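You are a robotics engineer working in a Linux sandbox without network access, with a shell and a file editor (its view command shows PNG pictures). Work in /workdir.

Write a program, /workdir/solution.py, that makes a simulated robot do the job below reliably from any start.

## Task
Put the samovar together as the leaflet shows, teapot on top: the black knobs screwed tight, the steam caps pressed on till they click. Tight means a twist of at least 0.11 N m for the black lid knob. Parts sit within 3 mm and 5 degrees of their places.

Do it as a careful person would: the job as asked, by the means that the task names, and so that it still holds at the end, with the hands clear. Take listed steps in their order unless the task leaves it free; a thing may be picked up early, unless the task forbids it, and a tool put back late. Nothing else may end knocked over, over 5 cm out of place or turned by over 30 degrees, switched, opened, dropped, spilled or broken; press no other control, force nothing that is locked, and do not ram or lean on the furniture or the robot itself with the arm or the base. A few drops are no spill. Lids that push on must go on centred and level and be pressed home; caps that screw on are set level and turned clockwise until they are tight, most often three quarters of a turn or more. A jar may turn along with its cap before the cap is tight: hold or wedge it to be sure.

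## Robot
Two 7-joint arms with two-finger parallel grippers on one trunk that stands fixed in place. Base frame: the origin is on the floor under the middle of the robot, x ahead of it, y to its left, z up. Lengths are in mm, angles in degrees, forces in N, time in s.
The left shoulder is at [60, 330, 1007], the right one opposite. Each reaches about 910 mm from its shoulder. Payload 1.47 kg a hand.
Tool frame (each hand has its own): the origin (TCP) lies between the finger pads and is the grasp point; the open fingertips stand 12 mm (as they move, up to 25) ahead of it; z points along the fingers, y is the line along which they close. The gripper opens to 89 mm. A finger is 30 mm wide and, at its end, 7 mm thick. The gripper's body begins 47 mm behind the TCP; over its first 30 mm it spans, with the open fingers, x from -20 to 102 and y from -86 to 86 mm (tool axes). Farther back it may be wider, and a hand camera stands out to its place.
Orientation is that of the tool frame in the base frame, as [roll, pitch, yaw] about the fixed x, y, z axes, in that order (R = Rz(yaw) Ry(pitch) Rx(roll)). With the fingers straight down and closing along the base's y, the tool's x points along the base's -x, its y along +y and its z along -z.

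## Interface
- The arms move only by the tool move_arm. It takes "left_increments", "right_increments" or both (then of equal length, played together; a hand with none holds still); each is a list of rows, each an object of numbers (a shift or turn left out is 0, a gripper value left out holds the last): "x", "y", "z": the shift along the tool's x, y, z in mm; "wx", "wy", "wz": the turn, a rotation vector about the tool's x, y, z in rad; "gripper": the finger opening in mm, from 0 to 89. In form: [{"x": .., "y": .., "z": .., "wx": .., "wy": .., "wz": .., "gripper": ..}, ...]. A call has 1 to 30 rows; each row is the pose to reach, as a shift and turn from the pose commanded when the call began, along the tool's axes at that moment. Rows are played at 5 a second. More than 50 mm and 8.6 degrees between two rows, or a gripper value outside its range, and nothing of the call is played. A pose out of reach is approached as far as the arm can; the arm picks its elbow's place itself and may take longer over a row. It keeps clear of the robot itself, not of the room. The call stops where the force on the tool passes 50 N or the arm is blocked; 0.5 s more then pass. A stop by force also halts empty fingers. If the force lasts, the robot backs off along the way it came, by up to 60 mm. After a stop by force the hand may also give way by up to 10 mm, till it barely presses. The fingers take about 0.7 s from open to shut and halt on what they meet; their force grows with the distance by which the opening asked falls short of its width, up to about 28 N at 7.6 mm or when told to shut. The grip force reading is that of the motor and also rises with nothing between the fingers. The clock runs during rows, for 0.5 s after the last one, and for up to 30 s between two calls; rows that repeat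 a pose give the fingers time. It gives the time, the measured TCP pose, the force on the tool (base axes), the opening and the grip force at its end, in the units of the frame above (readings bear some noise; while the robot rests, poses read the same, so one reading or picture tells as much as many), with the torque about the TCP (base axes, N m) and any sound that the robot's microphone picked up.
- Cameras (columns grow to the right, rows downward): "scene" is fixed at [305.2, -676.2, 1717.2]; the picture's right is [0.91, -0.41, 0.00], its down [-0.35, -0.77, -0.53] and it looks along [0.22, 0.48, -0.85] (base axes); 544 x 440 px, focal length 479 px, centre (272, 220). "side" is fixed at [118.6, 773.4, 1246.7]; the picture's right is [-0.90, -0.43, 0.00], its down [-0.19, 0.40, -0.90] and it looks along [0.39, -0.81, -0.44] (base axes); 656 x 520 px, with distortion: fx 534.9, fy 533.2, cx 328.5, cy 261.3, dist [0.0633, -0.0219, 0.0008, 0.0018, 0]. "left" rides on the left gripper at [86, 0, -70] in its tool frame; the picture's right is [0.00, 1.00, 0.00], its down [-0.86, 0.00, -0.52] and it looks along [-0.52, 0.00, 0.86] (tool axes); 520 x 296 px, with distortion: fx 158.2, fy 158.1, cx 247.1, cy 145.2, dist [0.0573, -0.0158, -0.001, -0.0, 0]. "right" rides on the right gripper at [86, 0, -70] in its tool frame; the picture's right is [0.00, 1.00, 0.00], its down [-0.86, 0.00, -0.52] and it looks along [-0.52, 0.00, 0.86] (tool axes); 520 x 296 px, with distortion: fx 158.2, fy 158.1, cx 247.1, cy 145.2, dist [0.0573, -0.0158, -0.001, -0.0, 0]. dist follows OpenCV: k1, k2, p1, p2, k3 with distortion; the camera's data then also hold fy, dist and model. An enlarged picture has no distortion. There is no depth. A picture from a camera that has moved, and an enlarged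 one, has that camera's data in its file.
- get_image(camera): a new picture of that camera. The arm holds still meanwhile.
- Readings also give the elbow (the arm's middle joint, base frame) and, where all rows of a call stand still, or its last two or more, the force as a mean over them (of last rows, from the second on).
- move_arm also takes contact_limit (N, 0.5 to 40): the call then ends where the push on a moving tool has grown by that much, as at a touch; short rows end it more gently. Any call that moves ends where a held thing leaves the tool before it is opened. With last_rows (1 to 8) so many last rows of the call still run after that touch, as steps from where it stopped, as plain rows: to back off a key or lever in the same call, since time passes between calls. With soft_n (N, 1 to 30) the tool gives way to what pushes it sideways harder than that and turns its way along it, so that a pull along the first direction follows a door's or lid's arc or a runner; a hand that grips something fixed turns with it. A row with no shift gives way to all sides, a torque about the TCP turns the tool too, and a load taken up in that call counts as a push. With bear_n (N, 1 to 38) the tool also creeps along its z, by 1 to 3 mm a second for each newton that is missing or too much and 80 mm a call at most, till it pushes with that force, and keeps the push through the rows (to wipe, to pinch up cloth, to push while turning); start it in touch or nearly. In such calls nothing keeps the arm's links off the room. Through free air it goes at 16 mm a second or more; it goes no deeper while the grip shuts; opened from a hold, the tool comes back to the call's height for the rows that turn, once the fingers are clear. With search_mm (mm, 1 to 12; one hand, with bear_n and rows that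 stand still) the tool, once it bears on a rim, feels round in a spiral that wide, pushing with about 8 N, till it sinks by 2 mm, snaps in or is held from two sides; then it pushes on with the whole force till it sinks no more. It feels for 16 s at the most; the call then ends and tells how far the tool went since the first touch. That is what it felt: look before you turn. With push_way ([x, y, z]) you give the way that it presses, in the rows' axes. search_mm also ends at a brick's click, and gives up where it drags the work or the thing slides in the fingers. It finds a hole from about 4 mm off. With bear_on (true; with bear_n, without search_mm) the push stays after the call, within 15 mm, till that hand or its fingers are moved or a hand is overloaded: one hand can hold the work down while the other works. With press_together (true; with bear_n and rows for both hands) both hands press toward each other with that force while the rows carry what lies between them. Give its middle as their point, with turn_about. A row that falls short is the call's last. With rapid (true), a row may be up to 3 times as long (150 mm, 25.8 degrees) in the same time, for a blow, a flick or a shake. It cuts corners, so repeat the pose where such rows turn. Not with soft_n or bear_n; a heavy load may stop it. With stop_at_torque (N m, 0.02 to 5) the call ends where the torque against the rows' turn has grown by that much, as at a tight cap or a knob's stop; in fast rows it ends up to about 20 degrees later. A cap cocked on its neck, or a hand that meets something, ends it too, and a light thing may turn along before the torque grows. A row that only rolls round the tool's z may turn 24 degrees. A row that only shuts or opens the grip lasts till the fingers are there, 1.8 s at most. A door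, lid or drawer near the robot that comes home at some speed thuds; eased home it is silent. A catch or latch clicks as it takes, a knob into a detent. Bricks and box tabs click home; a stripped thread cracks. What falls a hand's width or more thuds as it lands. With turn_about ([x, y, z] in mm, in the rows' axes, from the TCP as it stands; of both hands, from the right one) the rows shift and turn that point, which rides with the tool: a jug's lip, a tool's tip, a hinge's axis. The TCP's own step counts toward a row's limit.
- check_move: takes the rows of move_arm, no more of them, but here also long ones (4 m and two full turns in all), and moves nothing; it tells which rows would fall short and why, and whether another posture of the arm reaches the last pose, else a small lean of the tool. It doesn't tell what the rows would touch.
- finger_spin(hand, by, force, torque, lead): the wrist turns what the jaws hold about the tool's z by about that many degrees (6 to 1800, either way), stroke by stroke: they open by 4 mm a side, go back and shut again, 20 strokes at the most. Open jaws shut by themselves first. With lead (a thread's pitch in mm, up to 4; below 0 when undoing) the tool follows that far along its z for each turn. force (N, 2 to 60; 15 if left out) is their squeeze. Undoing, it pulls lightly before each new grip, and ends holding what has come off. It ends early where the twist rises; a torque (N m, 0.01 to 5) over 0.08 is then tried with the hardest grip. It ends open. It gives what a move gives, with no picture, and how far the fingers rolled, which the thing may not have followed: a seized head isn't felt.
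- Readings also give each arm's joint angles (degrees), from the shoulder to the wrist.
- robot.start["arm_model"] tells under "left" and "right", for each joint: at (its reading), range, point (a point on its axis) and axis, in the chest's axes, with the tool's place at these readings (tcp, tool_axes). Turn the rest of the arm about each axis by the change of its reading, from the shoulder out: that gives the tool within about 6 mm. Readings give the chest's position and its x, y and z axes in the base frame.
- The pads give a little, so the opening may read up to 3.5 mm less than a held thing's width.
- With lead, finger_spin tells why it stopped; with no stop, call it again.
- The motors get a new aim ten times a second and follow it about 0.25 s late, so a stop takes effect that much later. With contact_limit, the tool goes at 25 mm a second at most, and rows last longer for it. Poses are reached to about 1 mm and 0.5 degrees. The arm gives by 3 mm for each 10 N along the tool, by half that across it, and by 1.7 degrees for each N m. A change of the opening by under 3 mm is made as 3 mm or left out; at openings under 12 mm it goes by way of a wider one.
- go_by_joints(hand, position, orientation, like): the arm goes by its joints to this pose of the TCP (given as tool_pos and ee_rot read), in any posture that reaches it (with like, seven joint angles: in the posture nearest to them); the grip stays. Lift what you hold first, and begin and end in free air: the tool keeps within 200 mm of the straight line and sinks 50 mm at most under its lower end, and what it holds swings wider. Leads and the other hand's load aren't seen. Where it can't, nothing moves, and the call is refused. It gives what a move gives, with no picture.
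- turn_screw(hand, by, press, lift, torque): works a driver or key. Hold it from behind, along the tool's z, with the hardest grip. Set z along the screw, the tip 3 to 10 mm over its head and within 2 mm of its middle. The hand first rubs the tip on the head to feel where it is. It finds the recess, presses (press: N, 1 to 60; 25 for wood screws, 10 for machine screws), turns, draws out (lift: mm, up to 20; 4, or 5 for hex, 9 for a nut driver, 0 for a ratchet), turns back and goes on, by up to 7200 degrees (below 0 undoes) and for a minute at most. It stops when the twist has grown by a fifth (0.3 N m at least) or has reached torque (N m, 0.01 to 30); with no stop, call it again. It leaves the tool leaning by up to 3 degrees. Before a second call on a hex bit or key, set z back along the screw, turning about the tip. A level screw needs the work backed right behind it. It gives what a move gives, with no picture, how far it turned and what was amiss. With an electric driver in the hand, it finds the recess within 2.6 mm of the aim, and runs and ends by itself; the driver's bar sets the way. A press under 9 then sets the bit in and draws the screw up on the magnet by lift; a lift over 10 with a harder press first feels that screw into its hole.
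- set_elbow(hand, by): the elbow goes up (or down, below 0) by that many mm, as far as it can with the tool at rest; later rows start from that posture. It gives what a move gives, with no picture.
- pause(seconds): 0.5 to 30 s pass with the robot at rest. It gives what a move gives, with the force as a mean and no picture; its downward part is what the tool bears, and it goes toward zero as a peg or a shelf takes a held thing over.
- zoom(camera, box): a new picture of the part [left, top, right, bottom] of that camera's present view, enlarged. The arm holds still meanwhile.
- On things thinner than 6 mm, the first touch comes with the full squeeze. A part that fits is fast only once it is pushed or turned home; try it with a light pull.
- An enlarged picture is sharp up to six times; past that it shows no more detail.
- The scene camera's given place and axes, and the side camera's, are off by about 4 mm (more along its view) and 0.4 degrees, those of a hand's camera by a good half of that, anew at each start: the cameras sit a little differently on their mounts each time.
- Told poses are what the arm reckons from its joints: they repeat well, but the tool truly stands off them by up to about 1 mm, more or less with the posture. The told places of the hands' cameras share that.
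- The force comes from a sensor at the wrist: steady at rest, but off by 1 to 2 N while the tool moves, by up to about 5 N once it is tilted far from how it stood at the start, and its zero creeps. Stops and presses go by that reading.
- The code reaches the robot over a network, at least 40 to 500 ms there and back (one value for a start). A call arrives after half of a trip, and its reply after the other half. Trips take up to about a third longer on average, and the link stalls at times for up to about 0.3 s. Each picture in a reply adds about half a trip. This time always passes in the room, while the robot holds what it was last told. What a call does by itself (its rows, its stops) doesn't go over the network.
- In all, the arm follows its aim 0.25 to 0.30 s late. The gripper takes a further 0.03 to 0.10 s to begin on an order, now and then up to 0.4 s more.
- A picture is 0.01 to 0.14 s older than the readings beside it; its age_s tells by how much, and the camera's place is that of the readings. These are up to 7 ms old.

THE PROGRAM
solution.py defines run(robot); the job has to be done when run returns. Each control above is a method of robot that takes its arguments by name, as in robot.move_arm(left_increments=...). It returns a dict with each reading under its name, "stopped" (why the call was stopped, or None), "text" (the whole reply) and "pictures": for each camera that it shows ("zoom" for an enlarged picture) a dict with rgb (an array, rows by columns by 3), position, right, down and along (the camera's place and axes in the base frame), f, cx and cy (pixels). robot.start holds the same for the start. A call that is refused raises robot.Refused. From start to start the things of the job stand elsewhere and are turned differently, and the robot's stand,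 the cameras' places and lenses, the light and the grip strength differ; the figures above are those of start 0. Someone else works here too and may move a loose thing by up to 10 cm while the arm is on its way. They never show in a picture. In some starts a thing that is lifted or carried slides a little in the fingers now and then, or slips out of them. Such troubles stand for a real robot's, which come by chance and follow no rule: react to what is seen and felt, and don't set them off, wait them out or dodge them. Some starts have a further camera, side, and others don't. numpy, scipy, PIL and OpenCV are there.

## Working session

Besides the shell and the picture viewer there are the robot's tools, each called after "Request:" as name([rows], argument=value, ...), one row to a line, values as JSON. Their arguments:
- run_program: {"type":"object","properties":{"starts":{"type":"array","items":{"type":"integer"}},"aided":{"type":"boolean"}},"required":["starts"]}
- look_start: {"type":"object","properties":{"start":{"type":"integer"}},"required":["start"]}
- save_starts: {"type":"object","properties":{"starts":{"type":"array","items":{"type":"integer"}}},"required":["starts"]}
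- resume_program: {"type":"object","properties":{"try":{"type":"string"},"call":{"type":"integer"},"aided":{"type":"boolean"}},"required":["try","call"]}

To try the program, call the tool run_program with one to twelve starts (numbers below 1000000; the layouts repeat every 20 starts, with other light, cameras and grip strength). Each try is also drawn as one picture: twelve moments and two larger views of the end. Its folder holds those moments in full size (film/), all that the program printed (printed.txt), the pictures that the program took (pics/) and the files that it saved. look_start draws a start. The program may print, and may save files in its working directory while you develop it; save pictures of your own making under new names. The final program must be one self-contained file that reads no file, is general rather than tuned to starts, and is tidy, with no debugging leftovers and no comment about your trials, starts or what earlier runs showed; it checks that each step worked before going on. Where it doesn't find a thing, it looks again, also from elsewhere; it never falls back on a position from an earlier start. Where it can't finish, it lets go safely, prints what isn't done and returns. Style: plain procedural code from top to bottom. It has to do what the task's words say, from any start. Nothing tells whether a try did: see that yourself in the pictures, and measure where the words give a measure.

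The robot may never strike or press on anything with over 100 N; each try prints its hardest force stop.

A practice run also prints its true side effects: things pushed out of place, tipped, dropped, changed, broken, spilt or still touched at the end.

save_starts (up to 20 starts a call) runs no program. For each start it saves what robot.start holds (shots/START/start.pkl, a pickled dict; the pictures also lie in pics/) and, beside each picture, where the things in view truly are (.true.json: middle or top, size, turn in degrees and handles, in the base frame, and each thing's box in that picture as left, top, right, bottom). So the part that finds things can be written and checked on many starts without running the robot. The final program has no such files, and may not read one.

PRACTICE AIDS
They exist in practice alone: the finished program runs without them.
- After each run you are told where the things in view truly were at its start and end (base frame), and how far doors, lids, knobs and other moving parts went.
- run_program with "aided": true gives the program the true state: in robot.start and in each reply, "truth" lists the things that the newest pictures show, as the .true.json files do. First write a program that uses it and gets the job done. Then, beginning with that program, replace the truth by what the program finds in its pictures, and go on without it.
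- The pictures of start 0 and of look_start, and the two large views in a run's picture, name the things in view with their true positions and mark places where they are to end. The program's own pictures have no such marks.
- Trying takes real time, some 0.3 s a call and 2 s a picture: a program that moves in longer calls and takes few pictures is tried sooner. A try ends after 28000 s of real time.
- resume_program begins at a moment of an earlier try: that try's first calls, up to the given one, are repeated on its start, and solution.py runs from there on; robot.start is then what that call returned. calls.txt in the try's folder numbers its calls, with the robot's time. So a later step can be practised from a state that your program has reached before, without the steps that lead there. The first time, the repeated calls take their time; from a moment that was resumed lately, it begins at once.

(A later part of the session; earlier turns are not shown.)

```bash
cd /workdir && cat dev/f_look.py dev/h_work.py
```

```text
# ---------------------------------------------------------------- looking

SPINS = (0, 45, -45)
# Each view of the boiler: the turn from the arm's heading, the slant, the distance and the tool's tilt.
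BOILER_VIEWS = ((-145, 50, 230, -30), (-100, 5, 200, 30), (-50, 35, 230, -20), (0, 0, 200, 35), (45, 10, 290, 0),
                (95, 45, 230, -25), (140, 0, 200, 25))


def camera_pose(picture):
    pose = shift(*picture["position"])
    pose[:3, :3] = np.column_stack([picture["right"], picture["down"], picture["along"]])
    pose[:3, :3] = Rotation.from_matrix(pose[:3, :3]).as_matrix()
    return pose


def hand_solids(arm):
    return [block("grey", box[0:2], box[2:4], box[4:6], arm.pose) for box in hand_boxes(arm.opening)[:9]]


def zoomed(arm, box):
    picture = cell.robot.zoom(camera=arm.hand, box=[int(round(edge)) for edge in box])["pictures"]["zoom"]
    return dict(picture, arm=arm, tool=arm.pose, camera=arm.pose @ arm.mount, hand=hand_solids(arm))


def look_at(arm, points, margin=12.0):
    """An enlarged picture from a hand's camera that takes in the points."""
    whole = dict(arm.lens, camera=arm.pose @ arm.mount)
    pixels, depth = project(whole, points)
    size = np.array(whole["rgb"].shape[1::-1], float)
    border = margin * whole["f"] / max(np.median(depth), 50)
    low, high = (pixels.min(0) - border).clip(0, size), (pixels.max(0) + border).clip(0, size)
    half = size / 2 * np.clip(((high - low) / size).max(), 1 / 6, 0.9)
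    middle = ((low + high) / 2).clip(half, size - half)
    return zoomed(arm, (*(middle - half), *(middle + half)))


def screens(arm, *without):
    """What may stand between a hand's camera and the things that it looks at."""
    result = hand_solids(arm)
    for thing in others(*without):
        if not thing.missing:
            result += posed(SHAPES[thing.name], arm.pose @ arm.hold if thing is arm.load else thing.pose)
    return result


def viewpoint(point, azimuth, slant, distance, tilt=0.0):
    """The tool pose whose camera sees a point from an azimuth, slanted off the vertical."""
    eye = shift(*point) @ turn(z=azimuth) @ turn(y=slant) @ shift(z=distance)
    return shift(*eye[:3, 3]) @ downward(azimuth, tilt) @ shift(-86, 0, 70)


def cheapest(options, further, patience=5):
    """Of (cost, item) pairs the best one, once further(item) -> (cost, result) is added."""
    best = np.inf, None
    for cost, item in sorted(options, key=lambda option: option[0]):
        if cost >= best[0] or patience == 0:
            break
        more, result = further(item)
        patience -= more < np.inf
        if cost + more < best[0]:
            best = cost + more, result
    return best


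def overlook(arm, point, height, spin, slant=0):
    """Bring a hand's camera to look down on a point, about as asked. Tells whether there was room for that."""
    azimuth, balls, options = bearing(point - arm.shoulder) + spin, scenery(), []
    for rise, angle in product((0, 50, 100), range(-40, 36, 5)):
        pose = viewpoint(point, azimuth, angle, (height + rise) / np.cos(np.radians(angle)), 15 - angle)
        options.append((strain(arm, pose) + abs(abs(angle) - slant) / 6 + rise / 10, pose))
    pose = cheapest(options, lambda pose: (0 if free_gap(arm, pose, WIDEST, balls) > 20 else np.inf, pose))[1]
    if pose is not None:
        travel(arm, pose, WIDEST)
    return pose is not None


def survey(spin):
    """Pictures of the whole table from above; each hand takes its own half."""
    views = []
    for arm in sorted(cell.arms.values(), key=lambda arm: arm is not cell.working):
        for back, out in ((445, 150), (145, 150), (220, 450), (445, 450)):
            point = np.array([cell.top[1, 0] - back, cell.top[:, 1].mean() + arm.side * out, cell.table])
            if overlook(arm, point, 430, spin, 15 if spin else 0):
                views.append(zoomed(arm, (arm.lens["cx"] - 147, 0, arm.lens["cx"] + 147, 167)))
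    return views


def accounted(*without):
    return [thing for thing in others(*without) if not thing.missing]


def under_boiler(name, pose):
    return length((place(pose, CLOUDS[name].mean(0)) - cell.boiler.pose[:3, 3])[:2]) < 68


def look_for(thing, views, fallen=False):
    """Find a thing in the views and note its pose; what is fitted to the boiler has gone along with that."""
    riders = [other for other in others() if thing is cell.boiler and other.fitted and other is not thing]
    hints = [] if thing.missing else [thing.pose]
    pose = find(thing.name, views, accounted(thing, *riders), fallen and thing.name in PARTS, hints)
    thing.missing = pose is None or thing.name in PARTS and under_boiler(thing.name, pose)
    if not thing.missing:
        for rider in riders:
            rider.pose = pose @ inverse(thing.pose) @ rider.pose
        thing.pose = pose


def examine(thing, fallen):
    """Look at a part closely from two sides, to settle how it lies."""
    cloud = place(thing.pose, CLOUDS[thing.name])
    arm = cell.arms["left" if cloud[:, 1].mean() > 0 else "right"]
    views = [look_at(arm, cloud, 35) for spin in (-45, 45) if overlook(arm, cloud.mean(0), 200, spin, 30)]
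    if views:
        look_for(thing, views, fallen)


def take_stock(views, fallen):
    """See whether the things on the table are where they were, and find those that are not."""
    for thing in accounted():
        if thing is cell.boiler or not (thing.fitted or thing.seated):
            known = accounted(thing)
            thing.missing = not judge(scenes_of(views, known), thing.name, thing.pose, 3, known)[1]
    sought = [thing for thing in cell.things if thing.missing]
    for thing in sought:
        look_for(thing, views, fallen)
    for thing in sought:
        if not thing.missing and thing.name in PARTS and (fallen or thing.name in ("lid", "teapot")):
            examine(thing, fallen)


def look_aloft(thing, goal):
    """Look for a part on and in the samovar, from three sides; keep clear of where it may stick up."""
    middle = np.r_[cell.boiler.pose[:2, 3], max(goal.mouth[2], cell.table + 150)]
    arm, rim = cell.arms["left" if middle[1] > 0 else "right"], np.vstack([middle + ring(85, 0, 20), goal.mouth])
    last, thing.pose = thing.pose, drawn_out(goal, goal.pose, goal.entry)
    views = [look_at(arm, rim, 20) for spin in (0, -60, 60) if overlook(arm, middle, 190, spin, 25)]
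    pose = find_aloft(thing.name, views, goal, accounted(thing)) if len(views) > 1 else None
    thing.pose, thing.missing = last if pose is None else pose, pose is None


def lost():
    return [thing for thing in cell.things if thing.missing and thing.name in PARTS]


def search(spins=SPINS, goal=None):
    """Look over the table, if need be from other sides too, until every part is accounted for. While one is being
    brought to a goal on the samovar, look there as well."""
    views = []
    for spin in spins:
        views += survey(spin)
        take_stock(views, True)
        for thing in lost() if goal else ():
            look_aloft(thing, goal)
        if not lost():
            return


def calibrate(arm):
    """Look at the boiler from all sides to learn how the hand's camera sits, and where the boiler is."""
    boiler, views, balls = cell.boiler, [], scenery()
    middle = place(boiler.pose, [0, 0, 165])
    heading = bearing(middle - arm.shoulder)
    for offset in (0, 15):
        for spin, slant, distance, tilt in BOILER_VIEWS:
            poses = [viewpoint(middle, heading + spin + offset, slant - lack, distance, tilt * scale + lack)
                     for scale in (1, 0.6, 0.2) for lack in (0, 12, -12, 24, -24, 36)]
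            poses = [pose for pose in poses if strain(arm, pose) < 30 and free_gap(arm, pose, WIDEST, balls) > 20]
            if poses:
                travel(arm, poses[0], WIDEST)
                views.append(look_at(arm, place(boiler.pose, CLOUDS["boiler"][CLOUDS["boiler"][:, 2] > 60]), 5))
        correction, pose, share = fit_mount(views, boiler.pose)
        if len(views) > 4 and share > 0.66:
            break
    if share < 0.45:
        raise Trouble(f"the {arm.hand} camera did not get a good look at the boiler")
    arm.mount, boiler.pose, cell.table = arm.mount @ correction, pose, pose[2, 3]


def get_bearings():
    """Find the table, the leaflet and the boiler, set the cameras right by the boiler, then find the parts."""
    views = [dict(arm.lens, arm=arm, camera=camera_pose(arm.lens)) for arm in cell.arms.values()]
    for view in views:
        view["arm"].tint = table_tint([view])
    measure_table(views)
    park(cell.arms["right"])
    views = []
    for spin in SPINS:
        views += survey(spin)
        for arm in cell.arms.values():
            arm.tint = table_tint([view for view in views if view["arm"] is arm])
        measure_table(views)
        for thing in cell.leaflet, cell.boiler:
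            look_for(thing, views)
        if len(accounted()) == 2:
            break
    if cell.boiler.missing:
        raise Trouble("the boiler is not to be found")
    for arm in sorted(cell.arms.values(), key=lambda arm: arm is not cell.working):
        calibrate(arm)
    cell.leaflet.missing = True
    take_stock([dict(view, camera=view["tool"] @ view["arm"].mount) for view in views], False)
    if any(thing.missing for thing in cell.things):
        search(SPINS[1:])


# ---------------------------------------------------------------- taking and putting

NUDGES = ((0, 0), (0, 0), (0, 1), (0, -1), (1, 0), (-1, 0), (1.4, 1.4), (-1.4, -1.4), (1.4, -1.4), (-1.4, 1.4))


def spin_freedom(thing):
    return 0 if SYMMETRY[thing.name] == ROUND and lean(thing.pose) < 10 else 4


def locate(arm, thing):
    """Look closely at a thing that is about to be taken and correct its pose. Tells whether it was there."""
    view, cover = look_at(arm, place(thing.pose, CLOUDS[thing.name]), 16), screens(arm, thing)
    freedom = (2, 2, 4, 2, 2) if aloft(thing.name, thing.pose) else (6, 6, 0.3, 0, 0)
    pose, share = fit(view, SHAPES[thing.name], thing.pose, (*freedom, spin_freedom(thing)), cover, 14)
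    pose = true_spin(view, thing.name, pose, cover)
    there = share > (0.55 if thing.seated else 0.45) and length(difference(thing.pose, pose)[3:]) < 20
    if there:
        thing.pose = pose
    return there


def check_hold(arm):
    """See how the load sits between the fingers. Tells whether it could be made out there."""
    name, pose = arm.load.name, arm.pose @ arm.hold
    view, cover = look_at(arm, place(pose, CLOUDS[name]), 12), screens(arm, arm.load)
    about = arm.pose @ shift(*place(arm.hold, arm.grip.contact))
    best, best_share = pose, 0.38
    for swing, reach in ((0, 9), (0, 0), (8, 9), (-8, 9), (18, 9), (-18, 9)):
        guess = about @ turn(y=swing) @ inverse(about) @ pose
        found, share = fit(view, SHAPES[name], guess, (2, 0.5, 2, 0.7, 4, 2), cover, reach, about)
        if share > best_share:
            best, best_share = found, share
        if share > 0.58:
            break
    if best is not pose:
        arm.hold = inverse(arm.pose) @ true_spin(view, name, best, cover)
    return best is not pose


def take(move):
    """Go to a thing and close the fingers on it."""
    def miss(reason):
        arm.shunned.append(arm.aim)
        thing.missing, thing.seated = True, False
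        raise Trouble(reason)

    arm, thing, grip = move.arm, move.thing, move.grip
    thing.pose, arm.grip = move.end if thing.seated else move.start, grip
    if wound(arm):
        park(arm)
    travel(arm, thing.pose @ grip.over, grip.wide)
    if not locate(arm, thing):
        miss("it is not where it was")
    arm.way_out = [thing.pose @ grip.near, thing.pose @ grip.over]
    glide(arm, *arm.way_out[::-1])
    if play(arm, [thing.pose @ grip.pose] * 2, contact_limit=3)["stopped"]:
        miss("the fingers met something")
    fingers(arm, 0)
    if not grip.least < arm.opening < grip.width + 3:
        miss("the fingers did not close on it")
    arm.hold, arm.shut = inverse(arm.pose) @ thing.pose, arm.opening
    arm.hold[1, 3] -= place(arm.hold, grip.contact)[1]


def lift(arm, thing, tool):
    """Draw the load away from where it stood; off the samovar, go on up until it is clear of that."""
    arm.load, arm.knocked, arm.way_out, thing.seated = thing, False, [tool], False
    cloud, balls = place(tool @ arm.hold, CLOUDS[thing.name]), scenery(thing)
    beside = balls[cKDTree(cloud[:, :2]).query(balls[:, :2])[0] < 5, 2]
    rise = beside.max(initial=0) + 12 - cloud[:, 2].min()
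    if rise > 0 and thing.pose[2, 3] > cell.table + 60:
        arm.way_out.append(raised(tool, rise))
    glide(arm, *arm.way_out)
    arm.way_out = arm.way_out[-1:]
    check_hold(arm)


def let_go(arm):
    """Open the fingers and draw the hand back."""
    if arm.load:
        arm.load.pose, arm.load = arm.pose @ arm.hold, None
    arm.way_out = [backed(arm.aim, length(arm.grip.near[:3, 3] - arm.grip.pose[:3, 3]) + 25)]
    fingers(arm, arm.grip.slack)
    glide(arm, *arm.way_out)


def set_down(arm, pose):
    """Put the load on the table."""
    thing = arm.load
    travel(arm, raised(pose, LIFT) @ inverse(arm.hold))
    if check_hold(arm):
        glide(arm, raised(pose, 15) @ inverse(arm.hold))
    play(arm, [raised(pose, -8) @ inverse(arm.hold)], 5, contact_limit=2)
    let_go(arm)
    upright = shift(*thing.pose[:3, 3]) @ turn(z=bearing(thing.pose[:3, 0]))
    thing.pose = resting(thing.name, upright if lean(thing.pose) < 20 else thing.pose)


def sight(arm, goal):
    """Look at the parts that are to take the load and correct their poses. Gives the correction."""
    guides = [thing for thing in cell.things if thing.fitted and thing.name in goal.guides]
    about = shift(*goal.mouth)
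    solids = [item for thing in guides for item in posed(SHAPES[thing.name], inverse(about) @ thing.pose)]
    view = look_at(arm, place(about, ring(goal.span, 0, 10)), 6)
    spin = 3 if "lid" in goal.guides else 1 if goal.name == "pan" else 0
    poses = [about @ turn(z=angle) for angle in ((0, -2.5, 2.5, -5) if spin > 1 else (0,))]
    pose, share = best_fit(view, solids, poses, (2, 2, 0.6, 0, 0, spin), screens(arm, *guides), 5)
    if share < 0.35:
        raise Trouble("the samovar is not where it was")
    drift = pose @ inverse(about)
    for thing in cell.things:
        if thing.fitted and (thing.name in goal.guides or "boiler" in goal.guides):
            thing.pose = raised(drift @ thing.pose, goal.mouth[2] - pose[2, 3])
    goal.mouth = np.r_[pose[:2, 3], goal.mouth[2]]
    return drift


def inward(goal, seat):
    """A small shift from a seat toward the chimney's axis, so that the play of stacked parts does not add up."""
    if not goal.play:
        return np.zeros(2)
    offset = np.mean([fitted(name).pose[:2, 3] for name in ("tube", "lid", "crown")], axis=0) - seat[:2, 3]
    return offset * min(0.6, goal.play / max(length(offset), 1e-6))


def steady_force(arm):
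    order("pause", seconds=0.5)
    return arm.force


def caught(arm, goal, hanging):
    """Whether the load has caught and lifts what it went into. If so, it is lowered until it no longer does."""
    for count in range(12):
        if (hanging - steady_force(arm)) @ goal.way < 0.9:
            break
        play(arm, [drawn_out(goal, arm.aim, -1.5)] * 2)
    return count > 0


def slide_home(arm, goal, seat):
    """Line the load up before its seat and slide it in; where it catches, look again and try a little to the side.
    Gives the seat as it was seen."""
    def tool(distance, aside=(0, 0)):
        across = np.column_stack([AHEAD, np.cross(goal.way, AHEAD)]) @ (aside + inward(goal, seat))
        return shift(*across) @ drawn_out(goal, seat, distance) @ inverse(arm.hold)

    def shortfall():
        return ((arm.pose @ arm.hold)[:3, 3] - seat[:3, 3]) @ goal.way

    height, cell.heard = seat[2, 3], ""
    travel(arm, peeking(goal, tool(goal.entry + 15)))
    for nudge in NUDGES:
        seat = sight(arm, goal) @ raised(seat, height - seat[2, 3])
        if goal.peek:
            glide(arm, tool(goal.entry + 15))
        if not check_hold(arm):
            raise Trouble("it is not in the fingers as it should be")
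        arm.way_out = [tool(goal.entry + 15, nudge)]
        glide(arm, tool(goal.entry + 8, nudge), tool(goal.entry + 3, nudge))
        hanging = steady_force(arm)
        for force in (4, 8):
            play(arm, [tool(-goal.beyond, nudge)], 8, contact_limit=force)
            if arm.opening < 3:
                raise Trouble("it left the fingers")
            if caught(arm, goal, hanging):
                return seat
            if not -1.5 < shortfall() < goal.near:
                check_hold(arm)
            if shortfall() < goal.near or "snap" in cell.heard:
                return seat
            if shortfall() > goal.entry - 4:
                break
        glide(arm, drawn_out(goal, arm.aim, 4))
        if caught(arm, goal, hanging):
            return seat
        clear = drawn_out(goal, arm.aim, goal.entry + 15 - shortfall())
        glide(arm, clear, peeking(goal, clear))
    raise Trouble("it does not slide home")


def seen_pose(arm, thing):
    """How a part that has been let go sits in its seat."""
    view, cover = look_at(arm, place(thing.pose, CLOUDS[thing.name])), screens(arm, thing)
    pose, share = fit(view, SHAPES[thing.name], thing.pose, (2, 2, 1.5, 1, 1, spin_freedom(thing)), cover, 5)
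    if share < 0.4:
        raise Trouble("it is not to be seen in its seat")
    return true_spin(view, thing.name, pose, cover)


def inspect(arm, thing):
    error = difference(thing.pose, seen_pose(arm, thing))
    if length(error[:2]) > 3.5 or abs(error[2]) > 2.5 or length(error[3:]) > 4:
        raise Trouble("it does not sit right")
    thing.pose = moved(thing.pose, error * [1, 1, 0, 0, 0, 1])
```

```bash
cd /workdir && for s in 76 77 78 79; do echo == $s; cat runs/026_start$s/printed.txt | cut -c1-160 | tail -32; done
```

```text
== 76
Trouble with the lid knob: test drop
Trouble with the steam cap: test drop
Trouble with the teapot crown: test drop
Trouble with the teapot: stopped in row 18 (right hand): the held thing left the tool
Trouble with the teapot: it is not where it was
Trouble with the teapot: it is not where it was
Trouble with the teapot: it is not to be found
Trouble with the teapot: it is not to be found
Trouble with the teapot: it is not where it was
Trouble with the teapot: it is not to be found
Not done: teapot, tea strainer, teapot lid
== 77
Trouble with the fire tube: test drop
Trouble with the lid knob: test drop
Trouble with the teapot crown: test drop
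Trouble with the teapot: the left hand fell short
Trouble with the teapot: the left hand fell short
Trouble with the tea strainer: test drop
Trouble with the tea strainer: the left hand fell short
Trouble with the tea strainer: the left hand fell short
Trouble with the teapot lid: test drop
Done: the samovar is put together.
== 78
Trouble with the samovar lid: test drop
Trouble with the lid knob: test drop
Trouble with the steam cap: test drop
Trouble with the teapot crown: test drop
Trouble with the tea strainer: test drop
Trouble with the tea strainer: the left hand fell short
Done: the samovar is put together.
== 79
Trouble with the charcoal basket: stopped in row 3 (left hand): the held thing left the tool
Trouble with the samovar lid: test drop
Trouble with the lid knob: test drop
Trouble with the lid knob: it is not where it was
Trouble with the lid knob: it is not where it was
Trouble with the lid knob: it is not where it was
Trouble with the lid knob: it is not where it was
Trouble with the lid knob: it is not where it was
Trouble with the lid knob: it is not where it was
Not done: lid knob, lid knob, steam cap, steam cap, teapot crown, teapot, tea strainer, teapot lid
```

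```bash
cd /workdir && grep -n "fell short" runs/026_start77/log.txt runs/026_start78/log.txt | cut -c1-200; grep -c . runs/026_start77/log.txt; grep -h "caught" runs/026_*/log.txt | cut -c1-160 | head -70
```

```text
runs/026_start77/log.txt:211:Trouble with the teapot: the left hand fell short
runs/026_start77/log.txt:217:Trouble with the teapot: the left hand fell short
runs/026_start77/log.txt:249:Trouble with the tea strainer: the left hand fell short
runs/026_start77/log.txt:254:Trouble with the tea strainer: the left hand fell short
runs/026_start78/log.txt:325:Trouble with the tea strainer: the left hand fell short
294
  caught plug False pull -0.42 lowered 0.0
  caught pan False pull -3.17 lowered 0.1
  caught tube False pull -1.80 lowered 0.0
  caught basket False pull -1.23 lowered 0.1
  caught lid False pull -0.03 lowered -0.2
  caught knob False pull 0.08 lowered -1.1
  caught knob False pull 0.08 lowered 0.1
  caught knob False pull 0.34 lowered -1.0
  caught knob False pull 0.09 lowered 0.2
  caught knob False pull -0.02 lowered -0.5
  caught knob False pull 0.00 lowered 0.1
  caught knob False pull -0.49 lowered 0.0
  caught knob False pull -0.05 lowered 0.0
  caught cap False pull -0.48 lowered -0.1
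  caught cap False pull -0.28 lowered 0.2
  caught crown False pull -1.58 lowered 0.0
  caught plug False pull -0.40 lowered -0.1
  caught pan False pull -0.27 lowered 0.0
  caught tube False pull -1.56 lowered 0.0
  caught basket False pull -0.98 lowered 0.0
  caught lid False pull -0.17 lowered 0.2
  caught lid False pull -0.48 lowered 0.3
  caught knob True pull 2.03 lowered 4.2
  caught knob False pull -0.47 lowered 0.0
  caught cap False pull -0.80 lowered 0.0
  caught cap False pull -0.83 lowered -0.1
  caught crown False pull -0.85 lowered 0.0
  caught teapot False pull -0.17 lowered 0.1
  caught strainer False pull -0.21 lowered 0.0
  caught teapot lid False pull -0.91 lowered 0.0
  caught plug False pull -0.49 lowered 0.0
  caught pan False pull -0.68 lowered 0.1
  caught tube False pull -1.74 lowered 0.0
  caught basket False pull -1.02 lowered 0.0
  caught lid False pull 0.24 lowered -0.3
  caught knob False pull -0.18 lowered 0.0
  caught knob False pull -0.18 lowered 0.0
  caught cap False pull 0.04 lowered -0.1
  caught cap False pull 0.24 lowered 0.0
  caught cap False pull -0.40 lowered -0.3
  caught cap False pull 0.03 lowered -0.7
  caught crown False pull -1.17 lowered 0.0
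  caught teapot False pull 0.14 lowered -0.4
  caught strainer False pull -0.75 lowered 0.0
  caught teapot lid False pull -0.23 lowered 0.0
  caught plug False pull -0.81 lowered 0.0
  caught pan False pull -2.46 lowered -0.1
  caught tube False pull -0.23 lowered 0.1
  caught basket False pull -1.14 lowered 0.0
  caught lid False pull 0.24 lowered -0.3
```

```bash
cd /workdir && cat dev/hooks.py; cat test/m7.py; cat test/m10.py
```

```text
# ---- development hooks
import os,builtins
LOG=open('log.txt','w',buffering=1)
def print(*a):
    builtins.print(*a,file=LOG)
    if str(a[0]).startswith(('ERROR','Not done','Trouble','Done')): builtins.print(str(a[0])[:110],*a[1:])
DEV=SimpleNamespace(joints=[],n=0,calls=0,views=[],truth=[],label='')
STD={'stopped','text','pictures','truth','time_s','chest position','chest axes'}
class Proxy:
    def __init__(s,r): s.r=r; s.start=r.start; s.Refused=r.Refused
    def __getattr__(s,name):
        f=getattr(s.r,name)
        def g(**kw):
            r=f(**kw); DEV.calls+=1; DEV.last=r
            if r.get('truth') is not None and name in('zoom','get_image'): DEV.truth=r['truth']
            if 'left_tool_pos' in r:
                h='left' if 'left_increments' in kw or kw.get('hand')=='left' else 'right' if 'right_increments' in kw or kw.get('hand')=='right' else (cell.working.hand if cell.working else 'left')
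                DEV.joints.append((DEV.calls,name,h,r[h+'_tool_pos'],r[h+'_ee_rot'],r[h+'_joint angles'],r[h+'_elbow'],r['time_s']))
                rows=kw.get(h+'_increments',[]); opt={k:v for k,v in kw.items() if 'incr' not in k}
                extra={k:v for k,v in r.items() if k not in STD and not k.startswith(('head pan','left_','right_','left j','right j','stopped in'))}
                if opt.get('seconds')==0.5: pass
                elif name!='zoom' and set(opt)-{'stop_at_torque'} or r['stopped'] or extra or name!='move_arm' and name!='zoom':
                    print(f"    #{DEV.calls} t{r['time_s']:.0f} {name} {h} n{len(rows)} {opt} p{r[h+'_tool_pos']} F{r.get(h+'_mean force',r[h+'_contact_force'])} T{r[h+'_torque']} o{r[h+'_opening']} g{r[h+'_grip_force']}",(r['stopped'] or '').split('; the commanded')[0].replace('the force on the tool changed by as much as was asked','touch')[:200],extra or '')
            return r
        return g
_fit=fit; _bf=best_fit
def strip(view): return {k:v for k,v in view.items() if k not in('slopes','edge maps','kinds','arm')}|{'hand name':view['arm'].hand,'tint':view['arm'].tint}
def log_fit(who,view,solids,pose,p,share,screens):
    DEV.n+=1; d=difference(pose,p)
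    print(f"  fit{DEV.n} #{DEV.calls} {who} {DEV.label} share {share:.2f} d{d} -> {desc(p)}")
    overlay(view,[(solids,p,screens)],1,f"{DEV.n} {who} {DEV.label} {share:.2f}").save(f'fit{DEV.n:03d}.jpg',quality=88)
    DEV.views.append((DEV.n,who,DEV.label,strip(view),pose,p,cell.working.pose if cell.working else None))
def fit(view,solids,pose,freedom,screens=(),search=0.0,about=None):
    p,share=_fit(view,solids,pose,freedom,screens,search,about)
    who=sys._getframe(1).f_code.co_name
    if who not in('fit_mount','<listcomp>','<genexpr>'): log_fit(who,view,solids,pose,p,share,screens)
    return p,share
def best_fit(view,solids,poses,*a):
    p,share=_bf(view,solids,poses,*a); who=sys._getframe(1).f_code.co_name
    if who!='true_spin' or len(poses)>1: log_fit(who,view,solids,poses[0],p,share,a[1])
    return p,share
_lf=look_for
def look_for(thing,views,fallen=False):
    t=time.time(); _lf(thing,views,fallen); print('  look_for',thing.name,len(views),fallen,'NONE' if thing.missing else desc(thing.pose)+' L%.0f'%lean(thing.pose),'%.0fs'%(time.time()-t))
    if len(views)<3 and views:
        DEV.n+=1; sheet([overlay(v,[] if thing.missing else [(SHAPES[thing.name],thing.pose)],1,f'{DEV.n} examine') for v in views],f'fit{DEV.n:03d}.jpg')
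        DEV.views.append((DEV.n,'examine',thing.name,[strip(v) for v in views],thing.pose,[(t.name,t.pose) for t in accounted(thing)],cell.top))
_ts=take_stock
def take_stock(views,fallen):
    before=[(t.name,t.pose,t.missing,t.fitted,t.seated) for t in cell.things]
    _ts(views,fallen); DEV.n+=1; print(f'  stock{DEV.n} #{DEV.calls} missing',[t.name for t in cell.things if t.missing])
    sheet([overlay(v,[(SHAPES[t.name],t.pose) for t in accounted()],1) for v in views[-8:]],f'fit{DEV.n:03d}.jpg',1570)
    DEV.views.append((DEV.n,'stock',fallen,[strip(v) for v in views],before,cell.top,None))
_take=take
def take(move):
    DEV.label=move.thing.name; print('STEP',move.thing.name,'final' if move.goal.host else 'relay','seated'*move.thing.seated,move.arm.hand,desc(move.start@move.grip.pose),desc(move.end@move.grip.pose),move.arm.joints.round(),'real %.0f'%(time.time()-DEV.t0))
    _take(move)
_ds=do_step
def do_step(task):
    i=[t is task for t in LEAFLET].index(True); save_state(i); r=_ds(task); show_truth(task.name); return r
_rec=recover
def recover(move,goal):
    print('  recover #%d'%DEV.calls); _rec(move,goal)
_fa=find_aloft
def find_aloft(name,views,goal,known):
    t=time.time(); p=_fa(name,views,goal,known); DEV.n+=1
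    print(f'  aloft{DEV.n} #{DEV.calls}',name,len(views),'NONE' if p is None else desc(inverse(cell.boiler.pose)@p)+' L%.0f'%lean(p),'%.0fs'%(time.time()-t)); show_truth(name)
    solids=[item for thing in known if thing.fitted for item in posed(SHAPES[thing.name],thing.pose)]
    sheet([overlay(v,[] if p is None else [(SHAPES[name],p,solids)],1,f'{DEV.n} aloft {name}') for v in views],f'fit{DEV.n:03d}.jpg')
    DEV.views.append((DEV.n,'aloft',name,[strip(v) for v in views],p,[(t.name,t.pose,t.fitted) for t in known],(cell.top,cell.table,cell.boiler.pose,{k:v for k,v in vars(goal).items() if k not in('step','fasten')})))
    return p
_st=screw_tight
def screw_tight(arm):
    n=DEV.calls; _st(arm); print('  tight after',DEV.calls-n,'calls',arm.torque,arm.force)
def save_state(tag):
    st={k:v for k,v in vars(cell).items() if k!='robot'}
    pickle.dump((st,DEV.calls),open(f'state_{tag}.pkl','wb')); print(f'  == state {tag} at call {DEV.calls}')
def load_state(robot,path):
    st,DEV.calls=pickle.load(open(path,'rb')); vars(cell).update(st); cell.robot=robot; cell.heard=''; note(robot.start)
def show_truth(*names):
    for t in DEV.truth:
        if NAMES.get(t['name']) in names: print('     truth',NAMES[t['name']],t['centre'],'yaw',t['yaw'],'tilt',t['tilt'],t['foot_top_z'])
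_fm=fit_mount
def fit_mount(views,boiler):
    m,p,s=_fm(views,boiler); print('  fit_mount',len(views),'views share %.2f'%s,difference(np.eye(4),m),desc(p))
    DEV.views.append((0,'mount','',[strip(view) for view in views],m,p,None))
    return m,p,s
_ca=caught
def caught(arm,goal,hanging):
    z=arm.pose[2,3]; f=(hanging-steady_force(arm))@goal.way; r=_ca(arm,goal,hanging); print(f'  caught {goal.name} {r} pull {f:.2f} lowered {z-arm.pose[2,3]:.1f}'); return r
import traceback
FROM=None
def run(robot):
    robot=Proxy(robot); DEV.t0=time.time()
    try:
        if FROM:
            global get_bearings,set_up,LEAFLET
            load_state(robot,FROM[0]); get_bearings=lambda:None; set_up=lambda r:None; del LEAFLET[:FROM[1]]
        assemble(robot); print('real %.0f'%(time.time()-DEV.t0))
    except Exception as e: open('error.txt','w').write(traceback.format_exc()); print('ERROR',repr(e)[:200])
    pickle.dump(DEV.views,open('views.pkl','wb')); pickle.dump(DEV.joints,open('joints.pkl','wb'))
# drop test near the samovar: lets some parts go on the last stretch of the carry
import traceback
_sh=slide_home
def slide_home(arm,goal,seat):
    if DEV.drops.get(goal.name):
        DEV.drops[goal.name]-=1
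        route=free_route(arm,peeking(goal,drawn_out(goal,seat,goal.entry+15)@inverse(arm.hold)),arm.opening)
        d=[length((p@arm.hold)[:2,3]-seat[:2,3]) for p in route]
        if goal.peek: route.append(drawn_out(goal,seat,goal.entry+15)@inverse(arm.hold)); d.append(0)
        ok=[i for i in range(len(route)) if d[i]<(25 if goal.name in('knob','cap','tube') else 8) and route[i][2,3]<route[-1][2,3]+15] or [len(route)-1]
        k=ok[int(DEV.rng.uniform(0,1)*len(ok))]; arm.way_out=None
        spot=shift(*DEV.rng.normal(0,DEV.spread.get(goal.name,3),2),0)@route[k]
        glide(arm,*route[:k],spot); print('  DROP',goal.name,desc(inverse(cell.boiler.pose)@arm.pose@arm.hold))
        arm.load.missing,arm.load,cell.fell=True,None,True
        fingers(arm,arm.opening+14); play(arm,[raised(arm.aim,25)])
        raise Trouble('test drop')
    return _sh(arm,goal,seat)
def run(robot):
    robot=Proxy(robot); DEV.t0=time.time(); DEV.spread={'knob':6,'cap':6}
    DEV.rng=np.random.default_rng(int(robot.start['pictures']['left']['rgb'].sum()))
    names=['plug','tube','basket','knob','cap','crown','strainer','teapot lid','teapot','lid']
    DEV.drops={str(n):1 for n in DEV.rng.choice(names,5,replace=False,p=np.array([1,.5,.5,3,3,4,4,4,5,1])/26)}; print('drops',DEV.drops)
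    try:
        assemble(robot); print('real %.0f'%(time.time()-DEV.t0))
    except Exception as e: open('error.txt','w').write(traceback.format_exc()); print('ERROR',repr(e)[:200])
    pickle.dump(DEV.views,open('views.pkl','wb')); pickle.dump(DEV.joints,open('joints.pkl','wb'))
```

```bash
cd /workdir && cat dev/g_plan.py
```

```text
# ---------------------------------------------------------------- choosing a hand and a grip

TILTS = (0, 8, -8, 16, -16, 24, -24, 32, -32, 40)
STEEPEST = 61
LIFT = 45


def pinch(contact, width, depth, azimuths=(0,), tilts=TILTS, offset=0):
    """Where the pads take a part, how far apart, how much lower they reach, how the hand may stand, and how far
    from their middle they take it."""
    return SimpleNamespace(**locals())


def part(title, *pinches):
    """The last of the pinches also serves to stand the part up when it has fallen over."""
    return SimpleNamespace(**locals())


PARTS = {
    "plug": part("tap plug", pinch((0, 0, 47), 35.7, 12, (90,))),
    "pan": part("ash pan", pinch((54, 0, 9.6), 16.5, 7, (180,), (62,)),
                pinch((-8, 0, 11), 50.6, 7.5, (0, 180), (0, 12, -12, 24))),
    "tube": part("fire tube", pinch((0, 0, 132), 44, 18), pinch((0, 0, 110), 44, 0, tilts=())),
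    "basket": part("charcoal basket", pinch((0, 0, 108), 42.6, 4.5)),
    "lid": part("samovar lid", pinch((0, 0, 23), 52, 9, range(0, 180, 15))),
    "knob": part("lid knob", pinch((0, 0, 19), 23, 8, offset=7)),
    "cap": part("steam cap", pinch((0, 0, 8), 16, 5.5)),
    "crown": part("teapot crown", pinch((0, 0, 49), 85, 12), pinch((0, 0, 12), 52, 0, tilts=())),
    "teapot": part("teapot", pinch((0, 0, 59), 55, 5, range(0, 360, 15))),
    "strainer": part("tea strainer", pinch((0, 0, 40), 53, 4.5)),
    "teapot lid": part("teapot lid", pinch((0, 0, 22), 16, 7.5), pinch((0, 0, 8), 53, 0, tilts=())),
}


def alike(name, pose):
    """The poses in which a part looks as it does at this one."""
    count, ends = SYMMETRY[name], [pose]
    if name == "tube" and lean(pose) > 45:
        ends.append(pose @ shift(z=HEIGHTS[name]) @ turn(x=180))
    return [end @ turn(z=index * 360 / count) for end in ends for index in range(count)]


def upright_grip(name, spot, pose):
    """The tool's poses in a part's frame: at the part, drawn back from it, raised to look at it, and lifting it.
    Also how wide the fingers open to take it and to let it go, and the least that they may close to."""
    near = backed(pose, spot.depth + 14)
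    over = raised(near, max(HEIGHTS[name] + 22 - place(near, [0, 0, fingertip(spot.width)])[2], 0))
    return SimpleNamespace(pose=pose, near=near, over=over, away=raised(pose, LIFT), contact=np.array(spot.contact),
                           width=spot.width, wide=min(spot.width + 16, WIDEST), slack=min(spot.width + 7, WIDEST),
                           least=spot.width - 5)


def fallen_grip(name, contact, width, pose, least):
    """The same for a part that lies: the tool comes and goes along its own axis, with the fingers clear of it all."""
    near = backed(pose, width / 2 + 26)
    wide = min(2 * abs(place(inverse(pose), CLOUDS[name])[:, 1]).max() + 14, width + 40, WIDEST)
    return SimpleNamespace(pose=pose, near=near, over=backed(near, 20), away=backed(pose, LIFT),
                           contact=np.array(contact), width=width, wide=wide, slack=wide, least=least)


def keeps_off(name, grip):
    """Whether only the pads touch the part."""
    return all(box_gap(grip.pose, hand_boxes(grip.width + slack), balls_of(name, np.eye(4))) > gap
               for slack, gap in ((6, 1.5), (16, 3)))


def grips(name):
    """The ways to hold an upright part, each with its cost."""
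    for spot in PARTS[name].pinches:
        for tilt, azimuth in product(spot.tilts, spot.azimuths):
            sine, cosine = abs(np.sin(np.radians(tilt))), np.cos(np.radians(tilt))
            inward = min(15, spot.depth / max(2 * sine, 1e-6))
            along, overlap = np.sign(tilt) * (15 - inward) or spot.offset, (spot.depth - inward * sine) / cosine
            pose = shift(*spot.contact) @ downward(azimuth, tilt) @ shift(along, 0, overlap - fingertip(spot.width))
            grip = upright_grip(name, spot, pose)
            if keeps_off(name, grip):
                yield abs(tilt) / 5, grip


def slanted_grips(name, tilt):
    """The ways to hold a fallen part with the tool at an angle to its axis, each with its cost."""
    spot = PARTS[name].pinches[-1]
    for azimuth, along, overlap in product(spot.azimuths, (0, 5, 10, -5, -10), (12, 7, 4, 2.5)):
        pose = shift(*spot.contact) @ downward(azimuth, tilt) @ shift(-along, 0, overlap - fingertip(spot.width))
        grip = fallen_grip(name, spot.contact, spot.width, pose, spot.width - 5)
        if keeps_off(name, grip):
            yield abs(along) / 3 + 24 / overlap, grip


def rough_grips(thing):
    """The ways to pinch a fallen part just as it lies, each with its cost."""
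    cloud, back = place(thing.pose, CLOUDS[thing.name]), inverse(thing.pose)
    for share, azimuth, tilt in product((0.5, 0.15, 0.85), range(0, 360, 15), (0, 20, -20, 40, -40, 55, 65)):
        middle = place(thing.pose, (0, 0, share * HEIGHTS[thing.name]))
        tip = shift(*middle[:2], max(middle[2] - 12, cloud[:, 2].min() + 3)) @ downward(azimuth, tilt)
        tip = tip @ shift(15 * np.sign(tilt))
        local = place(inverse(tip), cloud)
        held = local[(abs(local[:, 0]) < 15) & (local[:, 2] < 0), 1]
        if len(held) and np.ptp(held) < WIDEST - 10:
            width, pose = np.ptp(held), back @ tip @ shift(y=(held.min() + held.max()) / 2)
            grip = fallen_grip(thing.name, place(back, middle), width, backed(pose, fingertip(width)), 3)
            if keeps_off(thing.name, grip):
                yield abs(tilt) / 5 + width / 3 + abs(share - 0.5) * 30, grip


def drawn_out(goal, pose, distance):
    return shift(*(goal.way * distance)) @ pose


def peeking(goal, tool):
    """The tool moved on past a goal, so that its camera sees that behind a wide load."""
    return shift(*(-goal.peek * tool[:2, 0] / length(tool[:2, 0]))) @ tool


def crowding(arm, poses, opening, balls):
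    """What it costs to have the hand so near to other things."""
    if min(table_gap(pose, hand_boxes(opening)) for pose in poses) < 1:
        return np.inf
    gap = 14
    for pose in poses:
        gap = min(gap, arm_gap(arm, pose, opening, balls))
        if gap < 1:
            return np.inf
    return (14 - gap) ** 2 / 8


def start_stations(pose, grip):
    return [pose @ tool for tool in (grip.pose, grip.near, grip.over, grip.away)]


def end_stations(goal, pose, grip):
    way_in = [drawn_out(goal, pose, distance) @ grip.pose for distance in np.linspace(0, goal.entry + 15, 3)]
    return way_in + [pose @ grip.near, backed(pose @ grip.near, 25), peeking(goal, way_in[-1])]


def best_start(arm, poses, grip, balls):
    """Of the poses in which a part may be thought to stand the cheapest to take it in with a grip, after its cost."""
    options = [(max(strain(arm, tool) for tool in start_stations(pose, grip)), pose) for pose in poses]
    return cheapest(options, lambda pose: (crowding(arm, start_stations(pose, grip), grip.wide, balls), pose))


def best_end(arm, name, goal, poses, grip, balls):
    """Of a part's poses at a goal the cheapest to bring it to with a grip, after its cost."""
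    def cost(pose):
        astray = 0 if goal.side is None else abs(wrap(bearing((pose @ grip.pose)[:3, 0]) - goal.side))
        return max(strain(arm, tool) for tool in end_stations(goal, pose, grip)) + (astray / 12) ** 2

    def room(pose):
        if box_gap(drawn_out(goal, pose, goal.entry + 15), part_box(name), balls) < 5:
            return np.inf, pose
        return crowding(arm, end_stations(goal, pose, grip), grip.slack, balls), pose

    return cheapest([(cost(pose), pose) for pose in poses], room)


def ways_home(name, goal, balls):
    """The hands and grips that can bring a part to a goal, each with its cost and the part's pose there."""
    ways = []
    for cost, grip in grips(name):
        for arm in cell.arms.values():
            more, end = best_end(arm, name, goal, alike(name, goal.pose), grip, balls)
            if end is not None:
                ways.append((cost + more, SimpleNamespace(arm=arm, grip=grip, goal=goal, end=end)))
    return ways


def best_move(thing, pose, ways, balls):
    """The best of those ways for a thing that stands at a pose, or None."""
    def rate(way):
        cost, start = best_start(way.arm, alike(thing.name, pose), way.grip, balls)
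        return cost, SimpleNamespace(thing=thing, start=start, **vars(way))

    return cheapest(ways, rate)[1]


def spot_goal(pose):
    return SimpleNamespace(host=None, pose=pose, entry=0, way=UP, side=None, peek=0)


def free_spots(thing, facing, near, balls):
    """Poses on the table, turned like facing, with room round them; those next to a point come first."""
    low = balls[balls[:, 2] < cell.table + HEIGHTS[thing.name] + 60]
    taken = cKDTree(low[:, :2])
    grid = np.stack(np.meshgrid(np.arange(-300, 301, 20), np.arange(-400, 401, 20)), -1).reshape(-1, 2)
    tried = []
    for spot in near[:2] + grid[np.argsort(np.linalg.norm(grid, axis=1))]:
        pose = shift(*spot, cell.table) @ turn(z=bearing(facing[:3, 0]))
        foot = place(pose, CLOUDS[thing.name][::7])[:, :2]
        if (all(length(spot - other) > 25 for other in tried) and over_table(spot, 45)
                and taken.query(foot)[0].min() > 24 and taken.query(spot)[0] > 30):
            tried.append(spot)
            yield pose


def moves_home(thing, goal, balls):
    """The move that takes a thing to its goal, or two with a stop on the table between them, or none."""
    ways = ways_home(thing.name, goal, balls)
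    direct = best_move(thing, thing.pose, ways, balls)
    if direct or not ways:
        return [direct] if direct else []
    for spot in islice(free_spots(thing, goal.pose, drawn_out(goal, goal.pose, goal.entry + 30)[:3, 3], balls), 40):
        second = best_move(thing, spot, ways, balls)
        first = second and best_move(thing, thing.pose, ways_home(thing.name, spot_goal(spot), balls), balls)
        if first:
            return [first, second]
    return []


def room_left(moves, balls):
    """How far the balls are from the hands and their loads at the ends of such moves."""
    gaps = []
    for move in moves:
        tools = start_stations(move.start, move.grip) + end_stations(move.goal, move.end, move.grip)
        gaps += [arm_gap(move.arm, tool, move.grip.wide, balls) for tool in tools]
        gaps += [box_gap(tool @ inverse(move.grip.pose), part_box(move.thing.name), balls) for tool in tools[4:7]]
    return min(gaps)


def handy_spots(arm, thing, balls):
    """Free spots on the table; first those at an easy distance from the shoulder, toward the thing."""
    heading = bearing(thing.pose[:3, 3] - arm.shoulder)
    return free_spots(thing, np.eye(4), place(shift(*arm.shoulder) @ turn(z=heading), (430, 0, 0)), balls)


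def way_down(arm):
    """A free spot on the table, as a pose, to which a hand can bring its load upright."""
    thing, balls = arm.load, scenery(arm.load)
    poses = [spot @ turn(z=angle) for spot in islice(handy_spots(arm, thing, balls), 20) for angle in range(0, 360, 30)]
    pose = best_end(arm, thing.name, spot_goal(None), poses, arm.grip, balls)[1]
    if pose is None:
        raise Trouble("there is no place to put it down")
    return pose


def laid_at(name, spot, attitude):
    return resting(name, shift(*spot[:3, 3] - place(attitude, CLOUDS[name].mean(0))) @ attitude)


def turning_move(thing, lying, arm, grip, tilt, balls):
    """A move that takes a fallen part with a grip and puts it down with the tool at a tilt, after its cost."""
    cost, start = best_start(arm, alike(thing.name, lying), grip, balls)
    if start is None:
        return np.inf, None
    goal, poses, balls = spot_goal(None), [], scenery(thing)
    for spot, azimuth in product(islice(handy_spots(arm, thing, balls), 30), range(0, 360, 30)):
        pose = laid_at(thing.name, spot, downward(azimuth, tilt) @ inverse(grip.pose))
        drop = max(2 - table_gap(pose @ grip.pose, hand_boxes(grip.width)), 0)
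        if drop < 14:
            poses.append(raised(pose, drop))
    more, end = best_end(arm, thing.name, goal, poses, grip, balls)
    if end is None:
        return np.inf, None
    drop = end[2, 3] - resting(thing.name, end)[2, 3]
    return cost + more + drop, SimpleNamespace(arm=arm, thing=thing, grip=grip, goal=goal, start=start, end=end)


def tipping_angle(name):
    """How far a part can lean and still fall back on its foot."""
    cloud = CLOUDS[name] - CLOUDS[name].mean(0)
    heights = [-place(turn(x=angle), cloud)[:, 2].min() for angle in range(100)]
    return int(np.argmax(np.diff(heights, append=0) < 0))


def standing_move(thing, lying, balls):
    """The best move that stands a lying part up or lays an upturned one on its side, or None."""
    slope, steady, options = lean(lying), 0.6 * tipping_angle(thing.name), []
    for tilt in slope + np.array([-34, -29, -22, -12, 0, 15]):
        left = max(tilt - STEEPEST, 0)
        if left < steady or slope > 120:
            penalty = 12 * left / steady if left < steady else 40 + abs(left - 90) / 3
            options += [(penalty + cost, (arm, grip, tilt - left))
                        for cost, grip in slanted_grips(thing.name, tilt) for arm in cell.arms.values()]
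    return cheapest(options, lambda choice: turning_move(thing, lying, *choice, balls))[1]


def righting(thing, balls):
    """The move that stands a fallen part up, else one that lays it where that can be done, or none."""
    def carry(choice):
        arm, grip = choice
        cost, end = best_end(arm, thing.name, goal, [goal.pose], grip, scenery(thing))
        return cost, SimpleNamespace(arm=arm, thing=thing, grip=grip, goal=goal, start=thing.pose, end=end)

    move = standing_move(thing, thing.pose, balls)
    if move:
        return [move]
    options = [(cost + best_start(arm, [thing.pose], grip, balls)[0], (arm, grip))
               for cost, grip in rough_grips(thing) for arm in cell.arms.values()]
    cost, (arm, _) = min(options, key=lambda option: option[0], default=(np.inf, (None, None)))
    spots = islice(handy_spots(arm, thing, scenery(thing)), 0, 120, 3) if cost < np.inf else ()
    for spot, angle in product(spots, (0, 70, -70)):
        angle += bearing(spot[:3, 3] - arm.shoulder) - bearing(thing.pose[:3, 2])
        goal = spot_goal(laid_at(thing.name, spot, turn(z=angle) @ thing.pose))
        move = cheapest(options, carry)[1]
        if move and standing_move(thing, goal.pose, scenery(thing)):
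            return [move]
    return []


def move_aside(thing, moves):
    """The move that takes a thing out of the way of those moves, or none."""
    balls = scenery(thing)
    if lean(thing.pose) > 10:
        return righting(thing, balls)
    spots = (spot for spot in free_spots(thing, thing.pose, thing.pose[:3, 3], balls)
             if length(spot[:2, 3] - cell.boiler.pose[:2, 3]) > 200
             and room_left(moves, balls_of(thing.name, spot)) > 28)
    for spot in islice(spots, 12):
        move = best_move(thing, thing.pose, ways_home(thing.name, spot_goal(spot), balls), balls)
        if move:
            return [move]
    return []


def next_move(thing, goal):
    """What to move now so that a thing gets to its goal: itself, or another part that is in the way."""
    def plan(*ignored):
        balls = scenery(thing, *ignored)
        moves = moves_home(thing, goal, balls) if lean(thing.pose) < steepest else []
        return moves or (righting(thing, balls) if lean(thing.pose) > 10 else [])

    steepest = 50 if aloft(thing.name, thing.pose) else 10
    moves = plan()
    if moves:
        return moves[0]
    movable = [other for other in others(thing) if other.name in PARTS and not other.fitted]
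    moves = plan(*movable)
    gaps = [room_left(moves, balls_of(other.name, other.pose, 6)) if moves else np.inf for other in movable]
    for index in np.argsort(gaps):
        aside = gaps[index] < 20 and move_aside(movable[index], moves)
        if aside:
            return aside[0]
    raise Trouble("no hand can take it as it lies and bring it to its place")
```

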